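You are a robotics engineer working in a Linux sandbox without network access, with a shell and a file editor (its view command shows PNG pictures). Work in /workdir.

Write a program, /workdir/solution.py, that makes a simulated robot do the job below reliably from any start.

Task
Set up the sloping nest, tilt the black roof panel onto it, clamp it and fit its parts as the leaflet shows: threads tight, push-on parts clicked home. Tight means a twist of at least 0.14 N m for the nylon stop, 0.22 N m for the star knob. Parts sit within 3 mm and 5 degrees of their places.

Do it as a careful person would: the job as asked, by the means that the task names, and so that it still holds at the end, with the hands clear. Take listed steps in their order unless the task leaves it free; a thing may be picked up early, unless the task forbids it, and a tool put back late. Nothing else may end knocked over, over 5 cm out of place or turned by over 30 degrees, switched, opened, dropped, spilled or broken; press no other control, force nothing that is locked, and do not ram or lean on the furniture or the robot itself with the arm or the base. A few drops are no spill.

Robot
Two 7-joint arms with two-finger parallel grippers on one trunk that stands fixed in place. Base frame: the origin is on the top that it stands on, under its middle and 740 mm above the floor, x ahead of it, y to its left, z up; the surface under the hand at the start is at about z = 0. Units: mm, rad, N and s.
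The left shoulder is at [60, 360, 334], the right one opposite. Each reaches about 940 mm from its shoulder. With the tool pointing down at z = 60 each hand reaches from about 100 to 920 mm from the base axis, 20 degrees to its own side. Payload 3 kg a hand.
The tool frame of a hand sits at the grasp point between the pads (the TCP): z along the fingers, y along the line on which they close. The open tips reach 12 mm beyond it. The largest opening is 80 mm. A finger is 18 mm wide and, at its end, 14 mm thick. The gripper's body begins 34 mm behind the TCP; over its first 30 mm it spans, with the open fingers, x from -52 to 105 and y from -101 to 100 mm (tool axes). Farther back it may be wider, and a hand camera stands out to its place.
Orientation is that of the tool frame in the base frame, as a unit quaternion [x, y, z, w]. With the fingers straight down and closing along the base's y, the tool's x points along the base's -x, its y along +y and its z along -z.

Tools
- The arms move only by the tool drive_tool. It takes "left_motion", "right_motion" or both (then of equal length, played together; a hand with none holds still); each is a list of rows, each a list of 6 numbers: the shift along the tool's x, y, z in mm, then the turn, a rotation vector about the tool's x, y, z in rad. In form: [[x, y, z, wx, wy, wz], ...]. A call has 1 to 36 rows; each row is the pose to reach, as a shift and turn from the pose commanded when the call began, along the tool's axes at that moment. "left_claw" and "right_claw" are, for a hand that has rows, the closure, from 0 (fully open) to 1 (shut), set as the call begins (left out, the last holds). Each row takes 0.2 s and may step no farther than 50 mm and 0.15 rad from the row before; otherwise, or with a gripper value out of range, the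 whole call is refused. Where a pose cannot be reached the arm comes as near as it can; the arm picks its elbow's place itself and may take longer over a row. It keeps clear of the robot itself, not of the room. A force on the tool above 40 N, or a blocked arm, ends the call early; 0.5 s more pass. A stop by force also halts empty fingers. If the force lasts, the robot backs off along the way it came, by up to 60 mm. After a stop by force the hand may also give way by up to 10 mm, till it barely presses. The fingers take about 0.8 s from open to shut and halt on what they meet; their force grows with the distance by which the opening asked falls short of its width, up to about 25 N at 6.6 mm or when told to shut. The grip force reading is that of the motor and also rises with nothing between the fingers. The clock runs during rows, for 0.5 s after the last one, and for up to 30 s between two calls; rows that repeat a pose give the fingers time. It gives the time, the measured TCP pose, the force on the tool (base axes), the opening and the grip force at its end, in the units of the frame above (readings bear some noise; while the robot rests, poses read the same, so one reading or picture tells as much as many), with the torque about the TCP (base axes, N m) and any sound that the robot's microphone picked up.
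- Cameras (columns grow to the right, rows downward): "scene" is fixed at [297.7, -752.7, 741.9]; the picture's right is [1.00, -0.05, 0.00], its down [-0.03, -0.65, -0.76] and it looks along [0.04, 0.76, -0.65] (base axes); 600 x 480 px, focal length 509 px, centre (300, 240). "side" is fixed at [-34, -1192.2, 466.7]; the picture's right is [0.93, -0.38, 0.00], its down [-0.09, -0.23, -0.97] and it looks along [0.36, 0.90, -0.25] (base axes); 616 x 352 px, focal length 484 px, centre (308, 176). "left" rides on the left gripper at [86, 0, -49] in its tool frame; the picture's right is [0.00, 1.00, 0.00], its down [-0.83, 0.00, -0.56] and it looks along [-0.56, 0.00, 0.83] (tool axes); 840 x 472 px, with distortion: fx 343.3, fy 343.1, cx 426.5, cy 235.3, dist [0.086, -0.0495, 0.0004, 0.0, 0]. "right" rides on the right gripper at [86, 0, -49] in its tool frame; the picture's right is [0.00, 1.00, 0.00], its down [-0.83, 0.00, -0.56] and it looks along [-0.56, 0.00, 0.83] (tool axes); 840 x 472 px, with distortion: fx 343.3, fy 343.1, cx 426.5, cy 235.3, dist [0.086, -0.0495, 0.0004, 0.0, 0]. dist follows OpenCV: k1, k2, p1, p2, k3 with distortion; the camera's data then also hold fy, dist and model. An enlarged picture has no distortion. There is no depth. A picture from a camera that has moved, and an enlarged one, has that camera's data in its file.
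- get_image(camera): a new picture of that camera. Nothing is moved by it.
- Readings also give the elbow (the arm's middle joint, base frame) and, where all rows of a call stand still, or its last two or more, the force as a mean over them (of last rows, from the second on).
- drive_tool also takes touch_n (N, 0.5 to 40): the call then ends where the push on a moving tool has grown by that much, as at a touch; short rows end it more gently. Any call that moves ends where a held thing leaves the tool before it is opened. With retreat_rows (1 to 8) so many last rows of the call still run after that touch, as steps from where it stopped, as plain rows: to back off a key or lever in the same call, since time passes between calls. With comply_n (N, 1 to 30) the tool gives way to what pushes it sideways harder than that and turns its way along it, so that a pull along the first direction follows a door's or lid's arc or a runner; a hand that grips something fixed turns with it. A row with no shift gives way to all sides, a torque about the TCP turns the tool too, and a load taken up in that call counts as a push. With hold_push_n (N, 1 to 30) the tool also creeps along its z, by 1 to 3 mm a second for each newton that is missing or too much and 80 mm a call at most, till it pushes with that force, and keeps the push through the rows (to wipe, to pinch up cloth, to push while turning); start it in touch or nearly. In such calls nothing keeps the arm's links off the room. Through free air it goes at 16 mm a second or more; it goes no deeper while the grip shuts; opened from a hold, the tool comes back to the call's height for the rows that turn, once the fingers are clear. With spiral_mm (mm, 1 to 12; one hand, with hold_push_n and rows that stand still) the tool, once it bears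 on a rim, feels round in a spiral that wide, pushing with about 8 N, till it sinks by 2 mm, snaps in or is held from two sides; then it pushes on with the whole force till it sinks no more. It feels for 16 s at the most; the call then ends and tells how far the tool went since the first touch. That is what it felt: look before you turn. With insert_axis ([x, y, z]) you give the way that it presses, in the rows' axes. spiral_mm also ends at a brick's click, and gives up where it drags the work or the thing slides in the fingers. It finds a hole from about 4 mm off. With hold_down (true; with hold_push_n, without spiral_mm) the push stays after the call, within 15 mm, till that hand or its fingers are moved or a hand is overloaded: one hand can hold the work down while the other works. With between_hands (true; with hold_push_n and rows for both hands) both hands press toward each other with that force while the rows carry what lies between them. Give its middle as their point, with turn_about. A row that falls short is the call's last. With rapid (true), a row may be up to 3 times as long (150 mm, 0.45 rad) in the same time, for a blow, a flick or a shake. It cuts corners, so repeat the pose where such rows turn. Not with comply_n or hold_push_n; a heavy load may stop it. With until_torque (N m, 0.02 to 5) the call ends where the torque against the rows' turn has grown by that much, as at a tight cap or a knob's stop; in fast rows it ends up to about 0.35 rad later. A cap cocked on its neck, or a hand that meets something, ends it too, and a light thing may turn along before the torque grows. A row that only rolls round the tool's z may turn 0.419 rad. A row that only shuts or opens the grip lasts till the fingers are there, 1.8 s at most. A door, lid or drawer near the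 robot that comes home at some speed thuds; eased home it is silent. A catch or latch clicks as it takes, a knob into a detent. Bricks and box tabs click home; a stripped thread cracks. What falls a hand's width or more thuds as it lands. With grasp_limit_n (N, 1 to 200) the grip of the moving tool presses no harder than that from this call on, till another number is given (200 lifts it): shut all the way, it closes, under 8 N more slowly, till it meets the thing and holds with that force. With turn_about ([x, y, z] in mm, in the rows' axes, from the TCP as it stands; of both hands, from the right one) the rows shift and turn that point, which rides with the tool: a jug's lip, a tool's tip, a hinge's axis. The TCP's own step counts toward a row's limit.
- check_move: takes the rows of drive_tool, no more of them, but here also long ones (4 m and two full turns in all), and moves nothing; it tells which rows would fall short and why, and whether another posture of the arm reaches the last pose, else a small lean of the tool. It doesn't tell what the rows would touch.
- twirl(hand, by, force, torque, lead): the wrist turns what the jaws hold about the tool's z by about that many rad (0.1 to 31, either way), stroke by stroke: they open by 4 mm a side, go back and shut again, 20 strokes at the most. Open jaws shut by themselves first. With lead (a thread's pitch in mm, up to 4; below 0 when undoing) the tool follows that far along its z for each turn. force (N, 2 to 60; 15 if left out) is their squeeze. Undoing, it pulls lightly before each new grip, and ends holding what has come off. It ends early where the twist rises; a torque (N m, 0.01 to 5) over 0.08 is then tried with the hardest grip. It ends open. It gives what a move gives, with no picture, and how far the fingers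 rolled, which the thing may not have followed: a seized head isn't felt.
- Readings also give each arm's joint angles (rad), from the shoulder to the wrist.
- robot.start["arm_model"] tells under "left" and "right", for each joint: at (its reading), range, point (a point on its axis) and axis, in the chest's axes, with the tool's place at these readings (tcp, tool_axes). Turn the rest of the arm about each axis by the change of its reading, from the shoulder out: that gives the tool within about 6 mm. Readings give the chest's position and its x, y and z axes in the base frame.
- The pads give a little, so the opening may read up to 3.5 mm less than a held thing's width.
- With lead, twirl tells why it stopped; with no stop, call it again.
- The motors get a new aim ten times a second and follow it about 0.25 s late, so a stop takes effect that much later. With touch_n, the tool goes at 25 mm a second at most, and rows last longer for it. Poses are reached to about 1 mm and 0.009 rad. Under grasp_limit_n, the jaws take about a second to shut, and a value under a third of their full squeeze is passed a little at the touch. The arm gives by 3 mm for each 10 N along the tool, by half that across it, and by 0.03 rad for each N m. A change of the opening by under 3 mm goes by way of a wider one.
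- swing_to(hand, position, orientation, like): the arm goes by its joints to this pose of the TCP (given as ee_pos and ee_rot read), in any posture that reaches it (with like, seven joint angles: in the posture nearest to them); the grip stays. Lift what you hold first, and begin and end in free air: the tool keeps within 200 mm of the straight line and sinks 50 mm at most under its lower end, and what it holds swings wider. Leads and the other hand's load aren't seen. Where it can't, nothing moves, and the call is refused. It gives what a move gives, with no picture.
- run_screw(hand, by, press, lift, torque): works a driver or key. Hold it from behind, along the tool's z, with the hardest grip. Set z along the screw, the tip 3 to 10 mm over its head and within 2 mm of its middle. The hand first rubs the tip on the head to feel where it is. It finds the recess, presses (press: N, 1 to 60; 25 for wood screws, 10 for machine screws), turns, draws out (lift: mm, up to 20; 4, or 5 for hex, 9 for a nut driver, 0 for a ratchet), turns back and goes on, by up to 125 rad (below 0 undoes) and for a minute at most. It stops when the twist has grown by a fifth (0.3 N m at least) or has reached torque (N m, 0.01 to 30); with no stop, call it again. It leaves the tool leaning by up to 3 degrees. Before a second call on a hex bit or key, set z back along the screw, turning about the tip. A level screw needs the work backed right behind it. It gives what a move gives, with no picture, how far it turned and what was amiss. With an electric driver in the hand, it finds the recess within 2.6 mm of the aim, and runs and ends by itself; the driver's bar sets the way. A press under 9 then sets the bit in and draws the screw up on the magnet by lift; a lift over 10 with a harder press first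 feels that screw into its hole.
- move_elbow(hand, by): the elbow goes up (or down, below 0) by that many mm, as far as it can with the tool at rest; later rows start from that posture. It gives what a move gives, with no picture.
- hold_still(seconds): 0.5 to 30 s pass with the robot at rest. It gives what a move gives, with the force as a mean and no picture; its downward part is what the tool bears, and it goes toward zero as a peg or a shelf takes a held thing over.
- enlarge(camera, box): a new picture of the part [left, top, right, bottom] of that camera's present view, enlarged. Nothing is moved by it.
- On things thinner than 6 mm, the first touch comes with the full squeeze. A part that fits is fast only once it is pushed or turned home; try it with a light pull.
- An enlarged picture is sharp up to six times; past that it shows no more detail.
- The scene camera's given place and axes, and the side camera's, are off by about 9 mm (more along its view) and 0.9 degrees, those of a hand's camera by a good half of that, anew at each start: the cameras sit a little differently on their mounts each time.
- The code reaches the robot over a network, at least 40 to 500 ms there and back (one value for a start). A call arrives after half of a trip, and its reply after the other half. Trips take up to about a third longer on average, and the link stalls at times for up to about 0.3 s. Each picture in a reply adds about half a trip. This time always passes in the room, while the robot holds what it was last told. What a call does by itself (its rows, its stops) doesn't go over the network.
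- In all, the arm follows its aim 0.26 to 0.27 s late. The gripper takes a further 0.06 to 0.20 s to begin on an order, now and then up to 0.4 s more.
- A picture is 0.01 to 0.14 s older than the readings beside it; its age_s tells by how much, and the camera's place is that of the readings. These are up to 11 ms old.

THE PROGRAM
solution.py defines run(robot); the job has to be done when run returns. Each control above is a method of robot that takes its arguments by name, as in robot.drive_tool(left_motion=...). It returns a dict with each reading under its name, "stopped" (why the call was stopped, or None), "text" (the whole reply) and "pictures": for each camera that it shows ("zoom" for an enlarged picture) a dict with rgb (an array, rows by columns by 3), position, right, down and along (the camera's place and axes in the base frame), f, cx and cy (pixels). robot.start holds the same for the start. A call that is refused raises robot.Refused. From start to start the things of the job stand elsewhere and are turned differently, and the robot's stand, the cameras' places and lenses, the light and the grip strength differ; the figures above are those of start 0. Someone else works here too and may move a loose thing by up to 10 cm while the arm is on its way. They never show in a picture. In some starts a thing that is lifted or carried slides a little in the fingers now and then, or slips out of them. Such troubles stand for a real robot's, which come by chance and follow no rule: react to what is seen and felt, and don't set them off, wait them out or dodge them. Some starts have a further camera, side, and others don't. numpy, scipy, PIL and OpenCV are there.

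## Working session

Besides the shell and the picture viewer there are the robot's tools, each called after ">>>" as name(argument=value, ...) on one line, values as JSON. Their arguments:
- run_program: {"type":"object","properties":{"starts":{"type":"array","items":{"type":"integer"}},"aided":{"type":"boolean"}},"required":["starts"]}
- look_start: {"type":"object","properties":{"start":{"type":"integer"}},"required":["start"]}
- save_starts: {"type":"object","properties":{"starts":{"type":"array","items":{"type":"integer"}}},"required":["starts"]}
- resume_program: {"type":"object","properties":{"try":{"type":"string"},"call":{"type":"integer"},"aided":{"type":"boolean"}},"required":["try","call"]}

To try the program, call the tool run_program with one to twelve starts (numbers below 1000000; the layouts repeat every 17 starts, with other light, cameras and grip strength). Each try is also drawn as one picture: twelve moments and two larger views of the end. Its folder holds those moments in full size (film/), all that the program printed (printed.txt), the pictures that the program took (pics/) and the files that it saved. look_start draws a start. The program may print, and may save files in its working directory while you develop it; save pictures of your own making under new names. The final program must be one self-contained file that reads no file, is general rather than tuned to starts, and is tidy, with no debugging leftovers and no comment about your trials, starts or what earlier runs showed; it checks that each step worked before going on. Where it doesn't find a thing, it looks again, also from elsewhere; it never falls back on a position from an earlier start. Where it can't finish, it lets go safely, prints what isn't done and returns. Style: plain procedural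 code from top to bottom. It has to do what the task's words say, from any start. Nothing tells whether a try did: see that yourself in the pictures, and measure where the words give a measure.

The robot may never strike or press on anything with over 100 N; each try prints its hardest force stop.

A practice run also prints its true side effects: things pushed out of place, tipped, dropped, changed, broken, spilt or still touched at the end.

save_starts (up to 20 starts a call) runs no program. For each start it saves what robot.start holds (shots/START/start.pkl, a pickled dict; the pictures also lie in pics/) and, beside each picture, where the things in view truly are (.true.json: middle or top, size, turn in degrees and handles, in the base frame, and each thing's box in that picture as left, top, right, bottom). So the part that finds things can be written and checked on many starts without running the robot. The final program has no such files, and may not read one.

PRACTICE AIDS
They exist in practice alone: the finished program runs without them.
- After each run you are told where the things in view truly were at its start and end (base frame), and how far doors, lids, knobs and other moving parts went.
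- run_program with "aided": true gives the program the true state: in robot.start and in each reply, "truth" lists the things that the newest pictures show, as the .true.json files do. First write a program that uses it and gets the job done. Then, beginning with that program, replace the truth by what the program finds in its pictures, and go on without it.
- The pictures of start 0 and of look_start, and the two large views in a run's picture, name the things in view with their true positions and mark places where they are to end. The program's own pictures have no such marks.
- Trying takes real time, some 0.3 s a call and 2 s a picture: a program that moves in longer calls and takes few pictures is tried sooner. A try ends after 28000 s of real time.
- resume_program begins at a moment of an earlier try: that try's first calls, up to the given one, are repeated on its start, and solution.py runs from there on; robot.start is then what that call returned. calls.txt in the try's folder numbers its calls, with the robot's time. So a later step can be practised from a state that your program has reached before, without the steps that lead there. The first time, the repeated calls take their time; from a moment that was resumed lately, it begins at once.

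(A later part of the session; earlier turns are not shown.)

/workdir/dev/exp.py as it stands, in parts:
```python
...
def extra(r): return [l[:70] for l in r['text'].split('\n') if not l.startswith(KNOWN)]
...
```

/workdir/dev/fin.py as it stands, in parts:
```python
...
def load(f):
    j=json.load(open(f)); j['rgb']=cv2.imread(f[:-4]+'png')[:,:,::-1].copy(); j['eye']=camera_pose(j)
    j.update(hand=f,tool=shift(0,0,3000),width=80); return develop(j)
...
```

>>> run_program(starts=[457,459,460,463,464,465,466,468,470,472,473,475])

```text
start 457: the program ran to its end; ended at 1851 s after 703 calls; force stops 0; side effects: none; picture: runs/044_start457/film.png
truly, at the start (base frame, mm): black roof panel middle [395.0, 455.0, 46.0], turned 0.0 degrees; clamp bar middle [234.0, -130.0, 7.0], turned -72.0 degrees; rail slider middle [436.0, -272.0, 18.0], turned -55.0 degrees; clamp bar middle [201.0, -259.0, 7.0], turned -87.0 degrees; rail slider middle [373.0, -353.0, 18.0], turned -71.0 degrees; rest pad middle [191.0, 245.0, 11.0], turned -78.0 degrees; rest pad middle [252.0, 278.0, 11.0], turned -122.0 degrees; rest pad middle [266.0, 142.0, 11.0], turned -111.0 degrees; rest pad middle [236.0, 83.0, 11.0], turned -83.0 degrees; nylon stop middle [258.0, -1.0, 26.0], turned -79.0 degrees; nylon stop middle [179.0, 71.0, 26.0], turned -104.0 degrees; star knob middle [297.0, -154.0, 15.0], turned -88.0 degrees; rail buffer middle [408.0, -151.0, 17.0], turned -67.0 degrees; drain spout middle [344.0, -132.0, 17.0], turned -117.0 degrees; star knob middle [296.0, -227.0, 15.0], turned -110.0 degrees; rail buffer middle [481.0, -146.0, 17.0], turned -109.0 degrees
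truly, at the end (base frame, mm): black roof panel middle [410.0, 101.0, 145.0], turned -90.0 degrees; clamp bar middle [408.0, -74.0, 148.0], turned -90.0 degrees; rail slider middle [365.0, 212.0, 135.0], turned 90.0 degrees; clamp bar middle [408.0, 274.0, 148.0], turned 90.0 degrees; rail slider middle [365.0, -9.0, 135.0], turned -90.0 degrees; rest pad middle [473.0, -10.0, 157.0], turned -80.0 degrees; rest pad middle [369.0, 210.0, 97.0], turned -98.0 degrees; rest pad middle [369.0, -10.0, 97.0], turned -17.0 degrees; rest pad middle [473.0, 210.0, 157.0], turned -64.0 degrees; nylon stop middle [312.0, 30.0, 81.0], turned -17.0 degrees; nylon stop middle [312.0, 170.0, 81.0], turned -85.0 degrees; star knob middle [398.0, 276.0, 167.0], turned -108.0 degrees; rail buffer middle [340.0, 212.0, 119.0], turned -34.0 degrees; drain spout middle [342.0, 36.0, 120.0], turned 32.0 degrees; star knob middle [398.0, -76.0, 167.0], turned -167.0 degrees; rail buffer middle [340.0, -8.0, 119.0], turned 77.0 degrees
The module is built.

start 459: the program ran to its end; ended at 1586 s after 630 calls; force stops 0; side effects: none; picture: runs/044_start459/film.png
truly, at the start (base frame, mm): black roof panel middle [395.0, 405.0, 46.0], turned 0.0 degrees; clamp bar middle [194.0, -102.0, 7.0], turned -106.0 degrees; rail slider middle [413.0, -352.0, 18.0], turned -126.0 degrees; clamp bar middle [252.0, -316.0, 7.0], turned -80.0 degrees; rail slider middle [306.0, -306.0, 18.0], turned -101.0 degrees; rest pad middle [161.0, 163.0, 11.0], turned -95.0 degrees; rest pad middle [295.0, 133.0, 11.0], turned -78.0 degrees; rest pad middle [216.0, 150.0, 11.0], turned -64.0 degrees; rest pad middle [211.0, 50.0, 11.0], turned -63.0 degrees; nylon stop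 middle [205.0, -38.0, 26.0], turned -115.0 degrees; nylon stop middle [272.0, -118.0, 26.0], turned -94.0 degrees; star knob middle [319.0, -200.0, 15.0], turned -109.0 degrees; rail buffer middle [508.0, -207.0, 17.0], turned -67.0 degrees; drain spout middle [444.0, -216.0, 17.0], turned -80.0 degrees; star knob middle [206.0, -175.0, 15.0], turned -117.0 degrees; rail buffer middle [312.0, -256.0, 17.0], turned -61.0 degrees
truly, at the end (base frame, mm): black roof panel middle [410.0, 50.0, 145.0], turned -90.0 degrees; clamp bar middle [408.0, 226.0, 148.0], turned 90.0 degrees; rail slider middle [365.0, 159.0, 135.0], turned -90.0 degrees; clamp bar middle [408.0, -125.0, 148.0], turned -90.0 degrees; rail slider middle [365.0, -61.0, 135.0], turned 90.0 degrees; rest pad middle [473.0, -60.0, 157.0], turned -102.0 degrees; rest pad middle [369.0, -60.0, 97.0], turned 15.0 degrees; rest pad middle [473.0, 160.0, 157.0], turned -15.0 degrees; rest pad middle [369.0, 160.0, 97.0], turned -66.0 degrees; nylon stop middle [312.0, 120.0, 81.0], turned -102.0 degrees; nylon stop middle [312.0, -20.0, 81.0], turned -139.0 degrees; star knob middle [398.0, -126.0, 167.0], turned -106.0 degrees; rail buffer middle [340.0, 160.0, 119.0], turned -68.0 degrees; drain spout middle [342.0, -16.0, 120.0], turned 51.0 degrees; star knob middle [398.0, 226.0, 167.0], turned -169.0 degrees; rail buffer middle [340.0, -60.0, 119.0], turned -171.0 degrees
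The module is built.

start 460: the program ran to its end; ended at 1912 s after 707 calls; force stops 0; side effects: none; picture: runs/044_start460/film.png
truly, at the start (base frame, mm): black roof panel middle [345.0, 555.0, 46.0], turned 0.0 degrees; clamp bar middle [203.0, -20.0, 7.0], turned -121.0 degrees; rail slider middle [296.0, -157.0, 18.0], turned -80.0 degrees; clamp bar middle [138.0, -40.0, 7.0], turned -99.0 degrees; rail slider middle [351.0, -264.0, 18.0], turned -94.0 degrees; rest pad middle [211.0, 398.0, 11.0], turned -74.0 degrees; rest pad middle [220.0, 305.0, 11.0], turned -91.0 degrees; rest pad middle [220.0, 224.0, 11.0], turned -84.0 degrees; rest pad middle [154.0, 152.0, 11.0], turned -89.0 degrees; nylon stop middle [217.0, 86.0, 26.0], turned -113.0 degrees; nylon stop middle [118.0, 103.0, 26.0], turned -104.0 degrees; star knob middle [269.0, -56.0, 15.0], turned -74.0 degrees; rail buffer middle [318.0, -24.0, 17.0], turned -95.0 degrees; drain spout middle [456.0, -17.0, 17.0], turned -93.0 degrees; star knob middle [231.0, -134.0, 15.0], turned -80.0 degrees; rail buffer middle [320.0, -119.0, 17.0], turned -65.0 degrees
truly, at the end (base frame, mm): black roof panel middle [360.0, 201.0, 145.0], turned -90.0 degrees; clamp bar middle [358.0, 376.0, 148.0], turned 90.0 degrees; rail slider middle [316.0, 311.0, 135.0], turned -90.0 degrees; clamp bar middle [358.0, 25.0, 148.0], turned -90.0 degrees; rail slider middle [315.0, 91.0, 135.0], turned 90.0 degrees; rest pad middle [319.0, 90.0, 97.0], turned -170.0 degrees; rest pad middle [319.0, 310.0, 97.0], turned -44.0 degrees; rest pad middle [423.0, 90.0, 157.0], turned -67.0 degrees; rest pad middle [423.0, 310.0, 157.0], turned -97.0 degrees; nylon stop middle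 [262.0, 130.0, 81.0], turned -63.0 degrees; nylon stop middle [262.0, 270.0, 81.0], turned -113.0 degrees; star knob middle [348.0, 376.0, 167.0], turned -107.0 degrees; rail buffer middle [290.0, 92.0, 119.0], turned 80.0 degrees; drain spout middle [292.0, 136.0, 120.0], turned 28.0 degrees; star knob middle [348.0, 24.0, 167.0], turned -110.0 degrees; rail buffer middle [290.0, 312.0, 119.0], turned -175.0 degrees
The module is built.

start 463: the program ran to its end; ended at 1992 s after 731 calls; force stops 0; side effects: none; picture: runs/044_start463/film.png
truly, at the start (base frame, mm): black roof panel middle [345.0, 455.0, 46.0], turned 0.0 degrees; clamp bar middle [172.0, -146.0, 7.0], turned -120.0 degrees; rail slider middle [370.0, -251.0, 18.0], turned -92.0 degrees; clamp bar middle [213.0, -265.0, 7.0], turned -71.0 degrees; rail slider middle [375.0, -310.0, 18.0], turned -75.0 degrees; rest pad middle [97.0, 185.0, 11.0], turned -75.0 degrees; rest pad middle [164.0, 184.0, 11.0], turned -63.0 degrees; rest pad middle [239.0, 164.0, 11.0], turned -71.0 degrees; rest pad middle [248.0, 77.0, 11.0], turned -122.0 degrees; nylon stop middle [176.0, -8.0, 26.0], turned -98.0 degrees; nylon stop middle [154.0, -70.0, 26.0], turned -52.0 degrees; star knob middle [225.0, -65.0, 15.0], turned -64.0 degrees; rail buffer middle [307.0, -122.0, 17.0], turned -66.0 degrees; drain spout middle [436.0, -205.0, 17.0], turned -126.0 degrees; star knob middle [275.0, -193.0, 15.0], turned -122.0 degrees; rail buffer middle [434.0, -147.0, 17.0], turned -75.0 degrees
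truly, at the end (base frame, mm): black roof panel middle [360.0, 101.0, 145.0], turned -90.0 degrees; clamp bar middle [358.0, 276.0, 148.0], turned 90.0 degrees; rail slider middle [315.0, 212.0, 135.0], turned 90.0 degrees; clamp bar middle [358.0, -74.0, 148.0], turned -90.0 degrees; rail slider middle [316.0, -9.0, 135.0], turned 90.0 degrees; rest pad middle [423.0, -10.0, 157.0], turned -43.0 degrees; rest pad middle [423.0, 210.0, 157.0], turned -88.0 degrees; rest pad middle [319.0, 210.0, 97.0], turned -80.0 degrees; rest pad middle [319.0, -10.0, 97.0], turned -161.0 degrees; nylon stop middle [262.0, 170.0, 81.0], turned -77.0 degrees; nylon stop middle [262.0, 30.0, 81.0], turned 111.0 degrees; star knob middle [348.0, 276.0, 167.0], turned 126.0 degrees; rail buffer middle [290.0, -9.0, 119.0], turned -70.0 degrees; drain spout middle [292.0, 167.0, 120.0], turned -19.0 degrees; star knob middle [348.0, -76.0, 167.0], turned -170.0 degrees; rail buffer middle [290.0, 211.0, 119.0], turned -71.0 degrees
The module is built.

start 464: the program ran to its end; ended at 1676 s after 687 calls; force stops 0; side effects: none; picture: runs/044_start464/film.png
truly, at the start (base frame, mm): black roof panel middle [395.0, 405.0, 46.0], turned 0.0 degrees; clamp bar middle [297.0, -108.0, 7.0], turned -114.0 degrees; rail slider middle [345.0, -355.0, 18.0], turned -104.0 degrees; clamp bar middle [228.0, -324.0, 7.0], turned -84.0 degrees; rail slider middle [425.0, -375.0, 18.0], turned -111.0 degrees; rest pad middle [272.0, 195.0, 11.0], turned -80.0 degrees; rest pad middle [184.0, 49.0, 11.0], turned -116.0 degrees; rest pad middle [267.0, 145.0, 11.0], turned -71.0 degrees; rest pad middle [288.0, 61.0, 11.0], turned -110.0 degrees; nylon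 stop middle [270.0, -29.0, 26.0], turned -117.0 degrees; nylon stop middle [225.0, -127.0, 26.0], turned -115.0 degrees; star knob middle [295.0, -191.0, 15.0], turned -104.0 degrees; rail buffer middle [364.0, -183.0, 17.0], turned -109.0 degrees; drain spout middle [452.0, -208.0, 17.0], turned -70.0 degrees; star knob middle [328.0, -296.0, 15.0], turned -100.0 degrees; rail buffer middle [373.0, -300.0, 17.0], turned -80.0 degrees
truly, at the end (base frame, mm): black roof panel middle [410.0, 51.0, 145.0], turned -90.0 degrees; clamp bar middle [408.0, -125.0, 148.0], turned -90.0 degrees; rail slider middle [365.0, -60.0, 135.0], turned 90.0 degrees; clamp bar middle [408.0, 226.0, 148.0], turned 90.0 degrees; rail slider middle [365.0, 161.0, 135.0], turned -90.0 degrees; rest pad middle [369.0, 160.0, 97.0], turned -53.0 degrees; rest pad middle [473.0, 160.0, 157.0], turned -138.0 degrees; rest pad middle [473.0, -60.0, 157.0], turned 3.0 degrees; rest pad middle [369.0, -60.0, 97.0], turned 17.0 degrees; nylon stop middle [312.0, 120.0, 81.0], turned -85.0 degrees; nylon stop middle [312.0, -20.0, 81.0], turned -164.0 degrees; star knob middle [398.0, -126.0, 167.0], turned -170.0 degrees; rail buffer middle [340.0, -59.0, 119.0], turned 65.0 degrees; drain spout middle [342.0, -15.0, 120.0], turned 54.0 degrees; star knob middle [398.0, 226.0, 167.0], turned 11.0 degrees; rail buffer middle [340.0, 161.0, 119.0], turned 133.0 degrees
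The module is built.

start 465: the program ran to its end; ended at 1771 s after 674 calls; force stops 0; side effects: none; picture: runs/044_start465/film.png
truly, at the start (base frame, mm): black roof panel middle [395.0, 505.0, 46.0], turned 0.0 degrees; clamp bar middle [203.0, -51.0, 7.0], turned -92.0 degrees; rail slider middle [251.0, -193.0, 18.0], turned -77.0 degrees; clamp bar middle [248.0, -110.0, 7.0], turned -95.0 degrees; rail slider middle [337.0, -320.0, 18.0], turned -100.0 degrees; rest pad middle [285.0, 325.0, 11.0], turned -120.0 degrees; rest pad middle [223.0, 274.0, 11.0], turned -80.0 degrees; rest pad middle [197.0, 208.0, 11.0], turned -113.0 degrees; rest pad middle [226.0, 121.0, 11.0], turned -123.0 degrees; nylon stop middle [376.0, -66.0, 26.0], turned -93.0 degrees; nylon stop middle [293.0, 75.0, 26.0], turned -92.0 degrees; star knob middle [290.0, -28.0, 15.0], turned -108.0 degrees; rail buffer middle [405.0, -104.0, 17.0], turned -105.0 degrees; drain spout middle [400.0, -151.0, 17.0], turned -121.0 degrees; star knob middle [334.0, -178.0, 15.0], turned -70.0 degrees; rail buffer middle [329.0, -128.0, 17.0], turned -60.0 degrees
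truly, at the end (base frame, mm): black roof panel middle [410.0, 151.0, 145.0], turned -90.0 degrees; clamp bar middle [408.0, 326.0, 148.0], turned 90.0 degrees; rail slider middle [365.0, 41.0, 135.0], turned -90.0 degrees; clamp bar middle [408.0, -24.0, 148.0], turned -90.0 degrees; rail slider middle [365.0, 262.0, 135.0], turned 90.0 degrees; rest pad middle [369.0, 40.0, 97.0], turned -128.0 degrees; rest pad middle [369.0, 260.0, 97.0], turned -76.0 degrees; rest pad middle [473.0, 40.0, 157.0], turned -97.0 degrees; rest pad middle [473.0, 260.0, 157.0], turned -134.0 degrees; nylon stop middle [312.0, 80.0, 81.0], turned 47.0 degrees; nylon stop middle [312.0, 220.0, 81.0], turned -62.0 degrees; star knob middle [398.0, -26.0, 167.0], turned -107.0 degrees; rail buffer middle [340.0, 41.0, 119.0], turned -99.0 degrees; drain spout middle [342.0, 85.0, 120.0], turned -92.0 degrees; star knob middle [398.0, 326.0, 167.0], turned -108.0 degrees; rail buffer middle [340.0, 261.0, 119.0], turned -53.0 degrees
The module is built.

start 466: the program ran to its end; ended at 1940 s after 717 calls; force stops 0; side effects: none; picture: runs/044_start466/film.png
truly, at the start (base frame, mm): black roof panel middle [345.0, 555.0, 46.0], turned 0.0 degrees; clamp bar middle [223.0, -51.0, 7.0], turned -94.0 degrees; rail slider middle [332.0, -187.0, 18.0], turned -96.0 degrees; clamp bar middle [110.0, -98.0, 7.0], turned -94.0 degrees; rail slider middle [450.0, -292.0, 18.0], turned -70.0 degrees; rest pad middle [202.0, 413.0, 11.0], turned -83.0 degrees; rest pad middle [174.0, 298.0, 11.0], turned -122.0 degrees; rest pad middle [238.0, 339.0, 11.0], turned -113.0 degrees; rest pad middle [238.0, 182.0, 11.0], turned -57.0 degrees; nylon stop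 middle [158.0, 96.0, 26.0], turned -61.0 degrees; nylon stop middle [183.0, 29.0, 26.0], turned -57.0 degrees; star knob middle [275.0, -36.0, 15.0], turned -90.0 degrees; rail buffer middle [360.0, -73.0, 17.0], turned -81.0 degrees; drain spout middle [308.0, -87.0, 17.0], turned -57.0 degrees; star knob middle [189.0, -147.0, 15.0], turned -119.0 degrees; rail buffer middle [435.0, -68.0, 17.0], turned -85.0 degrees
truly, at the end (base frame, mm): black roof panel middle [360.0, 201.0, 145.0], turned -90.0 degrees; clamp bar middle [358.0, 25.0, 148.0], turned -90.0 degrees; rail slider middle [315.0, 90.0, 135.0], turned 90.0 degrees; clamp bar middle [358.0, 375.0, 148.0], turned 90.0 degrees; rail slider middle [315.0, 311.0, 135.0], turned 90.0 degrees; rest pad middle [423.0, 90.0, 157.0], turned -12.0 degrees; rest pad middle [319.0, 310.0, 97.0], turned -88.0 degrees; rest pad middle [319.0, 90.0, 97.0], turned -179.0 degrees; rest pad middle [423.0, 310.0, 157.0], turned -58.0 degrees; nylon stop middle [262.0, 270.0, 81.0], turned -103.0 degrees; nylon stop middle [262.0, 130.0, 81.0], turned 41.0 degrees; star knob middle [348.0, 24.0, 167.0], turned -55.0 degrees; rail buffer middle [290.0, 91.0, 119.0], turned -45.0 degrees; drain spout middle [292.0, 267.0, 120.0], turned -79.0 degrees; star knob middle [348.0, 376.0, 167.0], turned 165.0 degrees; rail buffer middle [290.0, 311.0, 119.0], turned -65.0 degrees
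The module is built.

start 468: the program ran to its end; ended at 1737 s after 684 calls; force stops 0; side effects: none; picture: runs/044_start468/film.png
truly, at the start (base frame, mm): black roof panel middle [345.0, 455.0, 46.0], turned 0.0 degrees; clamp bar middle [139.0, -114.0, 7.0], turned -90.0 degrees; rail slider middle [414.0, -329.0, 18.0], turned -75.0 degrees; clamp bar middle [189.0, -177.0, 7.0], turned -104.0 degrees; rail slider middle [444.0, -392.0, 18.0], turned -79.0 degrees; rest pad middle [246.0, 161.0, 11.0], turned -80.0 degrees; rest pad middle [204.0, 221.0, 11.0], turned -102.0 degrees; rest pad middle [162.0, 117.0, 11.0], turned -110.0 degrees; rest pad middle [209.0, 23.0, 11.0], turned -55.0 degrees; nylon stop middle [248.0, 114.0, 26.0], turned -85.0 degrees; nylon stop middle [131.0, 56.0, 26.0], turned -98.0 degrees; star knob middle [238.0, -108.0, 15.0], turned -98.0 degrees; rail buffer middle [360.0, -156.0, 17.0], turned -120.0 degrees; drain spout middle [407.0, -119.0, 17.0], turned -82.0 degrees; star knob middle [262.0, -164.0, 15.0], turned -86.0 degrees; rail buffer middle [361.0, -258.0, 17.0], turned -73.0 degrees
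truly, at the end (base frame, mm): black roof panel middle [360.0, 101.0, 145.0], turned -90.0 degrees; clamp bar middle [358.0, 276.0, 148.0], turned 90.0 degrees; rail slider middle [316.0, -10.0, 135.0], turned 90.0 degrees; clamp bar middle [358.0, -75.0, 148.0], turned -90.0 degrees; rail slider middle [315.0, 211.0, 135.0], turned 90.0 degrees; rest pad middle [319.0, -10.0, 97.0], turned 81.0 degrees; rest pad middle [423.0, 210.0, 157.0], turned -27.0 degrees; rest pad middle [423.0, -10.0, 157.0], turned -49.0 degrees; rest pad middle [319.0, 210.0, 97.0], turned -39.0 degrees; nylon stop middle [262.0, 30.0, 81.0], turned -180.0 degrees; nylon stop middle [262.0, 170.0, 81.0], turned -37.0 degrees; star knob middle [348.0, -76.0, 167.0], turned 174.0 degrees; rail buffer middle [290.0, -9.0, 119.0], turned 66.0 degrees; drain spout middle [292.0, 35.0, 120.0], turned -130.0 degrees; star knob middle [348.0, 276.0, 167.0], turned -58.0 degrees; rail buffer middle [290.0, 211.0, 119.0], turned -176.0 degrees
The module is built.

start 470: the program ran to its end; ended at 1585 s after 596 calls; force stops 1, the hardest at 40 N; side effects: none; picture: runs/044_start470/film.png
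truly, at the start (base frame, mm): black roof panel middle [395.0, 405.0, 46.0], turned 0.0 degrees; clamp bar middle [211.0, -212.0, 7.0], turned -71.0 degrees; rail slider middle [427.0, -308.0, 18.0], turned -92.0 degrees; clamp bar middle [251.0, -325.0, 7.0], turned -112.0 degrees; rail slider middle [377.0, -372.0, 18.0], turned -79.0 degrees; rest pad middle [213.0, 193.0, 11.0], turned -93.0 degrees; rest pad middle [301.0, 138.0, 11.0], turned -87.0 degrees; rest pad middle [284.0, 71.0, 11.0], turned -128.0 degrees; rest pad middle [293.0, -45.0, 11.0], turned -61.0 degrees; nylon stop middle [346.0, -168.0, 26.0], turned -89.0 degrees; nylon stop middle [164.0, -72.0, 26.0], turned -102.0 degrees; star knob middle [289.0, -217.0, 15.0], turned -85.0 degrees; rail buffer middle [290.0, -167.0, 17.0], turned -110.0 degrees; drain spout middle [337.0, -210.0, 17.0], turned -104.0 degrees; star knob middle [308.0, -322.0, 15.0], turned -104.0 degrees; rail buffer middle [381.0, -224.0, 17.0], turned -92.0 degrees
truly, at the end (base frame, mm): black roof panel middle [410.0, 50.0, 145.0], turned -90.0 degrees; clamp bar middle [408.0, 225.0, 148.0], turned 89.0 degrees; rail slider middle [366.0, 161.0, 135.0], turned -90.0 degrees; clamp bar middle [408.0, -126.0, 148.0], turned -90.0 degrees; rail slider middle [366.0, -59.0, 135.0], turned 90.0 degrees; rest pad middle [473.0, 160.0, 157.0], turned -63.0 degrees; rest pad middle [369.0, -60.0, 97.0], turned -158.0 degrees; rest pad middle [473.0, -60.0, 157.0], turned -118.0 degrees; rest pad middle [369.0, 160.0, 97.0], turned -28.0 degrees; nylon stop middle [312.0, -20.0, 81.0], turned -89.0 degrees; nylon stop middle [312.0, 120.0, 81.0], turned -71.0 degrees; star knob middle [398.0, -126.0, 167.0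], turned -166.0 degrees; rail buffer middle [340.0, 160.0, 119.0], turned -74.0 degrees; drain spout middle [342.0, -16.0, 120.0], turned 31.0 degrees; star knob middle [398.0, 226.0, 167.0], turned -17.0 degrees; rail buffer middle [340.0, -60.0, 119.0], turned -109.0 degrees
The module is built.

start 472: the program ran to its end; ended at 1729 s after 687 calls; force stops 0; side effects: none; picture: runs/044_start472/film.png
truly, at the start (base frame, mm): black roof panel middle [395.0, 455.0, 46.0], turned 0.0 degrees; clamp bar middle [293.0, -59.0, 7.0], turned -75.0 degrees; rail slider middle [435.0, -326.0, 18.0], turned -85.0 degrees; clamp bar middle [152.0, -206.0, 7.0], turned -55.0 degrees; rail slider middle [416.0, -399.0, 18.0], turned -83.0 degrees; rest pad middle [259.0, 308.0, 11.0], turned -121.0 degrees; rest pad middle [288.0, 223.0, 11.0], turned -71.0 degrees; rest pad middle [290.0, 117.0, 11.0], turned -106.0 degrees; rest pad middle [220.0, 84.0, 11.0], turned -89.0 degrees; nylon stop middle [262.0, 14.0, 26.0], turned -63.0 degrees; nylon stop middle [144.0, 37.0, 26.0], turned -95.0 degrees; star knob middle [221.0, -137.0, 15.0], turned -83.0 degrees; rail buffer middle [277.0, -143.0, 17.0], turned -111.0 degrees; drain spout middle [384.0, -199.0, 17.0], turned -103.0 degrees; star knob middle [269.0, -218.0, 15.0], turned -115.0 degrees; rail buffer middle [317.0, -121.0, 17.0], turned -113.0 degrees
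truly, at the end (base frame, mm): black roof panel middle [410.0, 100.0, 145.0], turned -90.0 degrees; clamp bar middle [408.0, -75.0, 148.0], turned -90.0 degrees; rail slider middle [365.0, 211.0, 135.0], turned 90.0 degrees; clamp bar middle [408.0, 275.0, 148.0], turned 90.0 degrees; rail slider middle [365.0, -11.0, 135.0], turned 90.0 degrees; rest pad middle [473.0, -10.0, 157.0], turned -130.0 degrees; rest pad middle [369.0, 210.0, 97.0], turned -39.0 degrees; rest pad middle [369.0, -10.0, 97.0], turned -110.0 degrees; rest pad middle [473.0, 210.0, 157.0], turned -100.0 degrees; nylon stop middle [312.0, 170.0, 81.0], turned -42.0 degrees; nylon stop middle [312.0, 30.0, 81.0], turned -104.0 degrees; star knob middle [398.0, 276.0, 167.0], turned 13.0 degrees; rail buffer middle [340.0, 210.0, 119.0], turned -73.0 degrees; drain spout middle [342.0, 34.0, 120.0], turned -65.0 degrees; star knob middle [398.0, -76.0, 167.0], turned -169.0 degrees; rail buffer middle [340.0, -10.0, 119.0], turned -103.0 degrees
The module is built.

start 473: the program ran to its end; ended at 2015 s after 686 calls; force stops 0; side effects: none; picture: runs/044_start473/film.png
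truly, at the start (base frame, mm): black roof panel middle [345.0, 555.0, 46.0], turned 0.0 degrees; clamp bar middle [193.0, -63.0, 7.0], turned -71.0 degrees; rail slider middle [295.0, -167.0, 18.0], turned -63.0 degrees; clamp bar middle [76.0, -54.0, 7.0], turned -83.0 degrees; rail slider middle [348.0, -274.0, 18.0], turned -108.0 degrees; rest pad middle [140.0, 253.0, 11.0], turned -107.0 degrees; rest pad middle [220.0, 411.0, 11.0], turned -113.0 degrees; rest pad middle [211.0, 306.0, 11.0], turned -121.0 degrees; rest pad middle [222.0, 237.0, 11.0], turned -82.0 degrees; nylon stop middle [144.0, 179.0, 26.0], turned -80.0 degrees; nylon stop middle [189.0, 121.0, 26.0], turned -92.0 degrees; star knob middle [177.0, 29.0, 15.0], turned -88.0 degrees; rail buffer middle [318.0, -22.0, 17.0], turned -122.0 degrees; drain spout middle [263.0, -32.0, 17.0], turned -116.0 degrees; star knob middle [251.0, -91.0, 15.0], turned -124.0 degrees; rail buffer middle [343.0, -87.0, 17.0], turned -108.0 degrees
truly, at the end (base frame, mm): black roof panel middle [360.0, 201.0, 145.0], turned -90.0 degrees; clamp bar middle [358.0, 376.0, 148.0], turned 90.0 degrees; rail slider middle [315.0, 312.0, 135.0], turned -90.0 degrees; clamp bar middle [358.0, 24.0, 148.0], turned -90.0 degrees; rail slider middle [315.0, 91.0, 135.0], turned 90.0 degrees; rest pad middle [423.0, 310.0, 157.0], turned -88.0 degrees; rest pad middle [319.0, 310.0, 97.0], turned -90.0 degrees; rest pad middle [423.0, 90.0, 157.0], turned -90.0 degrees; nylon stop middle [262.0, 270.0, 81.0], turned 7.0 degrees; nylon stop middle [262.0, 130.0, 81.0], turned -62.0 degrees; star knob middle [348.0, 376.0, 167.0], turned 120.0 degrees; rail buffer middle [290.0, 91.0, 119.0], turned 57.0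 degrees; drain spout middle [292.0, 135.0, 120.0], turned 51.0 degrees; star knob middle [348.0, 24.0, 167.0], turned -167.0 degrees; rail buffer middle [290.0, 311.0, 119.0], turned -121.0 degrees; drain spout middle [292.0, 267.0, 120.0], turned 2.0 degrees
The module is built.

start 475: the program ran to its end; ended at 1619 s after 592 calls; force stops 0; side effects: none; picture: runs/044_start475/film.png
truly, at the start (base frame, mm): black roof panel middle [395.0, 405.0, 46.0], turned 0.0 degrees; clamp bar middle [265.0, -193.0, 7.0], turned -127.0 degrees; rail slider middle [308.0, -300.0, 18.0], turned -80.0 degrees; clamp bar middle [241.0, -282.0, 7.0], turned -80.0 degrees; rail slider middle [365.0, -393.0, 18.0], turned -78.0 degrees; rest pad middle [291.0, 171.0, 11.0], turned -78.0 degrees; rest pad middle [235.0, 164.0, 11.0], turned -60.0 degrees; rest pad middle [299.0, 97.0, 11.0], turned -92.0 degrees; rest pad middle [226.0, 12.0, 11.0], turned -69.0 degrees; nylon stop middle [260.0, -64.0, 26.0], turned -61.0 degrees; nylon stop middle [190.0, -112.0, 26.0], turned -122.0 degrees; star knob middle [268.0, -121.0, 15.0], turned -125.0 degrees; rail buffer middle [378.0, -184.0, 17.0], turned -80.0 degrees; drain spout middle [376.0, -221.0, 17.0], turned -73.0 degrees; star knob middle [330.0, -217.0, 15.0], turned -95.0 degrees; rail buffer middle [392.0, -259.0, 17.0], turned -95.0 degrees
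truly, at the end (base frame, mm): black roof panel middle [410.0, 51.0, 145.0], turned -90.0 degrees; clamp bar middle [408.0, 226.0, 148.0], turned 90.0 degrees; rail slider middle [365.0, -58.0, 135.0], turned -90.0 degrees; clamp bar middle [408.0, -126.0, 148.0], turned -90.0 degrees; rail slider middle [366.0, 162.0, 135.0], turned -90.0 degrees; rest pad middle [369.0, 160.0, 97.0], turned -4.0 degrees; rest pad middle [473.0, 160.0, 157.0], turned -84.0 degrees; nylon stop middle [312.0, -20.0, 81.0], turned -91.0 degrees; nylon stop middle [312.0, 120.0, 81.0], turned -148.0 degrees; star knob middle [398.0, -126.0, 167.0], turned -109.0 degrees; rail buffer middle [340.0, -59.0, 119.0], turned 81.0 degrees; drain spout middle [342.0, -15.0, 120.0], turned 65.0 degrees; star knob middle [398.0, 226.0, 167.0], turned -107.0 degrees; rail buffer middle [340.0, 161.0, 119.0], turned -50.0 degrees; drain spout middle [342.0, 117.0, 120.0], turned -97.0 degrees; vent motor middle [445.0, 51.0, 179.0], turned -90.0 degrees
The module is built.
```

```bash
cd /workdir && cmp solution.py runs/044_start475/solution.py && echo same_file; python dev/fin.py 044; cp v/a.png v/fin044.png
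python - <<'E'
import glob,json,os,numpy as np
for d in sorted(glob.glob('/workdir/runs/044*')):
    fs=sorted(glob.glob(d+'/pics/*_zoom.json'),key=lambda f:int(os.path.basename(f).split('_')[0]))
    s=''; started=False; extra=[]
    for f in fs:
        j=json.load(open(f)); n=int(os.path.basename(f).split('_')[0]); z=j['position'][2]; wide=abs(j['f']-json.load(open(fs[0]))['f'])<1
        c='W' if wide and z>225 else 'p' if wide else 'h'
        started|=c=='p'
        if started: s+=c
        if started and c=='W' and not (415<z<430): extra.append(n)
    print(d[-3:],s,'picks',s.count('p'),extra)
E
grep -v -E "^[0-9]+ [0-9.]+ s [a-z_]+$" runs/044_start470/calls.txt | head; grep -n twirl -A2 runs/044_start470/calls.txt | tr '\n' ';' | cut -c1-1500
```

```text
same_file
044_start457 [np.float64(0.9), np.float64(0.93)]
044_start459 [np.float64(0.9), np.float64(0.9)]
044_start460 [np.float64(0.89), np.float64(0.88)]
044_start463 [np.float64(0.88), np.float64(0.9)] rail slider [0.53 0.49 0.37 0.3  0.33]
044_start464 [np.float64(0.94), np.float64(0.94)]
044_start465 [np.float64(0.9), np.float64(0.92)]
044_start466 [np.float64(0.91), np.float64(0.92)]
044_start468 [np.float64(0.89), np.float64(0.93)]
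044_start470 [np.float64(0.87), np.float64(0.87)]
044_start472 [np.float64(0.89), np.float64(0.91)]
044_start473 [np.float64(0.92), np.float64(0.91)]
044_start475 [np.float64(0.93), np.float64(0.97)]
457 phhpWWphhphhphphphphphphhphhphhphWWphhphphhphhphhWWphhphhphhWWphhphhphhphhphhWW picks 26 [130, 133]
459 phhphhphhphhphhphhphWWphhphphhphhphhWWphhphhphhphhphhphhphhphhWW picks 20 []
460 phhphhphphhphphhphhphhphWWphhphhphhphhWWphhphhphhphhphhphphhphhphhWW picks 22 []
463 phhphhphhphhphhphhpWWpWWpphphhphWWphhphphhphhphhWWphhphhphhphhphhphhphhphhphhWW picks 26 [272, 275, 293, 297]
464 phhphhphhphhphhphhphWWphphhphphhphhphhphhWWphhphhphhphhphhphhpWWphhphhWW picks 23 [677, 681]
465 phhphhphhphhphhphhphWWphhphhpWWphhphhWWphhphhphhphhphhphhphhpWWWWWWphhWWphhWW picks 22 [355, 358, 628, 635, 638, 644, 647, 650]
466 phhphphhphphhphphhphhphhphWWphhphhphhphhWWphhphhphhphhphhphhphhphhWW picks 22 []
468 phhphhphhphphhphhpWWphphhphWWphhphhphhphhWWphhphhphhphhphhphphhphhphhWW picks 23 [264, 267]
470 phhphhphhphhphhphhphWWphhphhphhphhWWphhphhphhphhWWphhphhphhpWWphhWW picks 20 [614, 617]
472 phhphhphhphhphhphhphWWpWWphphhpWWphphhphhphhWWphhphhphhphhphhphhphhphhWW picks 23 [305, 308, 374, 379]
473 pWWphhphhphhphphhpphphhphWWphhphhphhphhWWphhphhphhphhphhphhphhphhWW picks 22 [106, 115]
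475 phhphhphhphhphhphhphWWphhphhphhphhWWphhphhphhphhphhphhphhphhWW picks 19 []
185:185 385.7 s twirl;186-186 386.5 s drive_tool;187:187 423.1 s twirl;188-188 423.9 s drive_tool;189:189 435.8 s twirl;190-190 437.6 s drive_tool;191-191 438.9 s drive_tool;--;217:217 529.1 s twirl;218:218 565.3 s twirl;219-219 566.1 s drive_tool;220:220 578.6 s twirl;221-221 580.4 s drive_tool;222-222 581.7 s drive_tool;--;326:326 810.8 s twirl;327:327 864.6 s twirl;328-328 865.4 s drive_tool;329:329 919.1 s twirl;330:330 942.7 s twirl;331-331 943.5 s drive_tool;332:332 956.8 s twirl;333-333 958.8 s drive_tool;334-334 960.0 s drive_tool;--;362:362 1047.2 s twirl;363-363 1048.0 s drive_tool;364:364 1100.1 s twirl;365-365 1100.9 s drive_tool;366:366 1154.9 s twirl;367-367 1155.7 s drive_tool;368:368 1169.3 s twirl;369:369 1182.0 s twirl;370-370 1183.9 s drive_tool;371-371 1185.1 s drive_tool;
```

View /workdir/v/fin044.png

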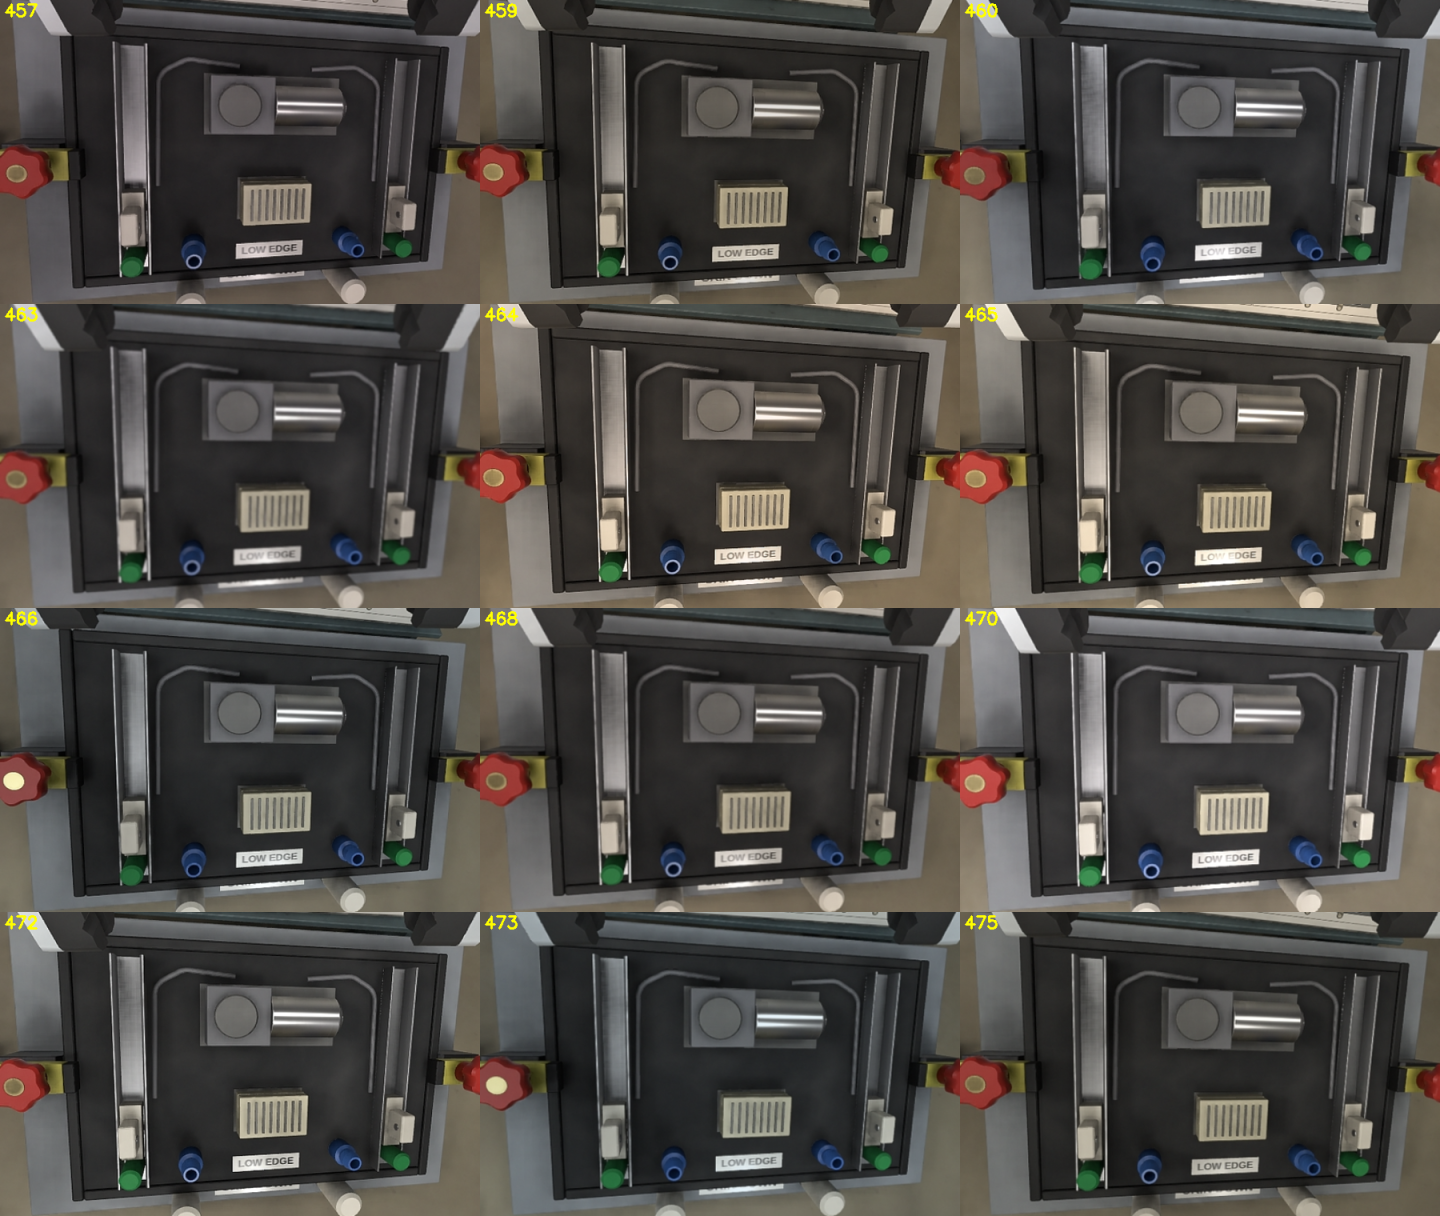

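```bash
cd /workdir && python - <<'E'
import glob,json,os,numpy as np,cv2
ev=[(457,130),(463,272),(463,293),(464,677),(465,355),(465,628),(468,264),(470,614),(472,305),(472,374),(473,106)]
rows=[]
for s,n in ev:
    d='/workdir/runs/044_start%d'%s
    ns=sorted(int(os.path.basename(f).split('_')[0]) for f in glob.glob(d+'/pics/*_zoom.json')); i=ns.index(n)
    calls=[l.split() for l in open(d+'/calls.txt')]; e=[k for k,c in enumerate(calls) if c[3]=='enlarge']
    print(s,n,len(e)==len(ns),' '.join(c[3][:2] for c in calls[e[i-1]:e[i]+1]))
    k=i
    while json.load(open(d+'/pics/%03d_zoom.json'%ns[k]))['position'][2]>225: k+=1
    r=[]
    for m in (ns[i-1],ns[i+1],ns[k]):
        im=cv2.resize(cv2.imread(d+'/pics/%03d_zoom.png'%m),(320,181),interpolation=cv2.INTER_AREA); cv2.putText(im,'%d/%d'%(s,m),(3,15),0,0.5,(0,255,255),1); r.append(im)
    rows.append(np.pad(np.hstack(r),((0,4),(0,10),(0,0))))
rows.append(rows[0]*0)
cv2.imwrite('v/ev044.png',np.vstack([np.hstack(rows[k:k+2]) for k in range(0,12,2)]))
E
```

```text
457 130 True en dr dr dr dr sw dr sw sw dr en
463 272 True en dr dr dr dr dr sw sw dr sw sw dr en
463 293 True en dr dr dr dr dr sw dr sw sw dr en
464 677 True en sw sw dr en
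465 355 True en dr dr dr dr dr sw sw dr en
465 628 True en dr dr dr dr dr sw sw sw sw dr en
468 264 True en dr dr dr sw sw sw sw dr en
470 614 True en sw dr en
472 305 True en dr dr dr sw sw dr en
472 374 True en dr dr dr sw sw sw dr en
473 106 True en sw sw sw dr en
```

View /workdir/v/ev044.png

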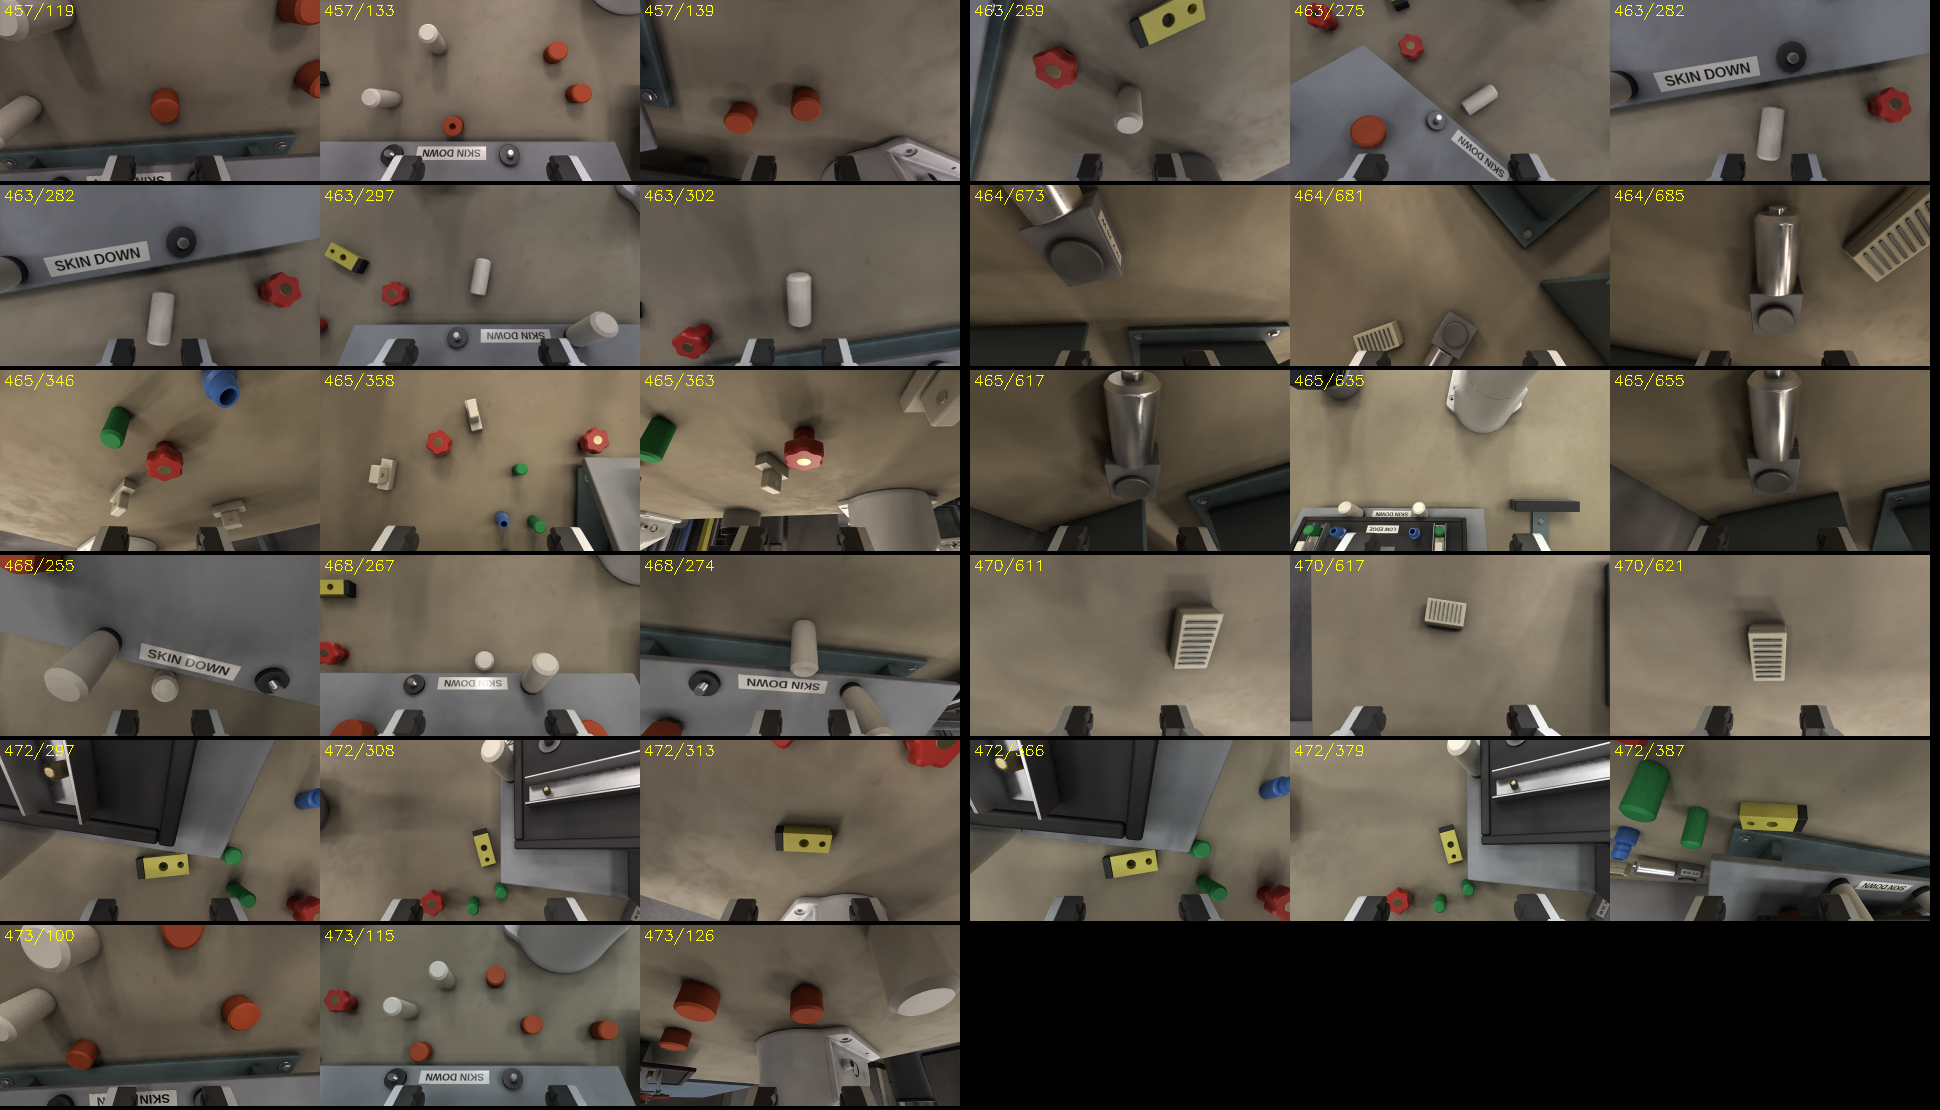

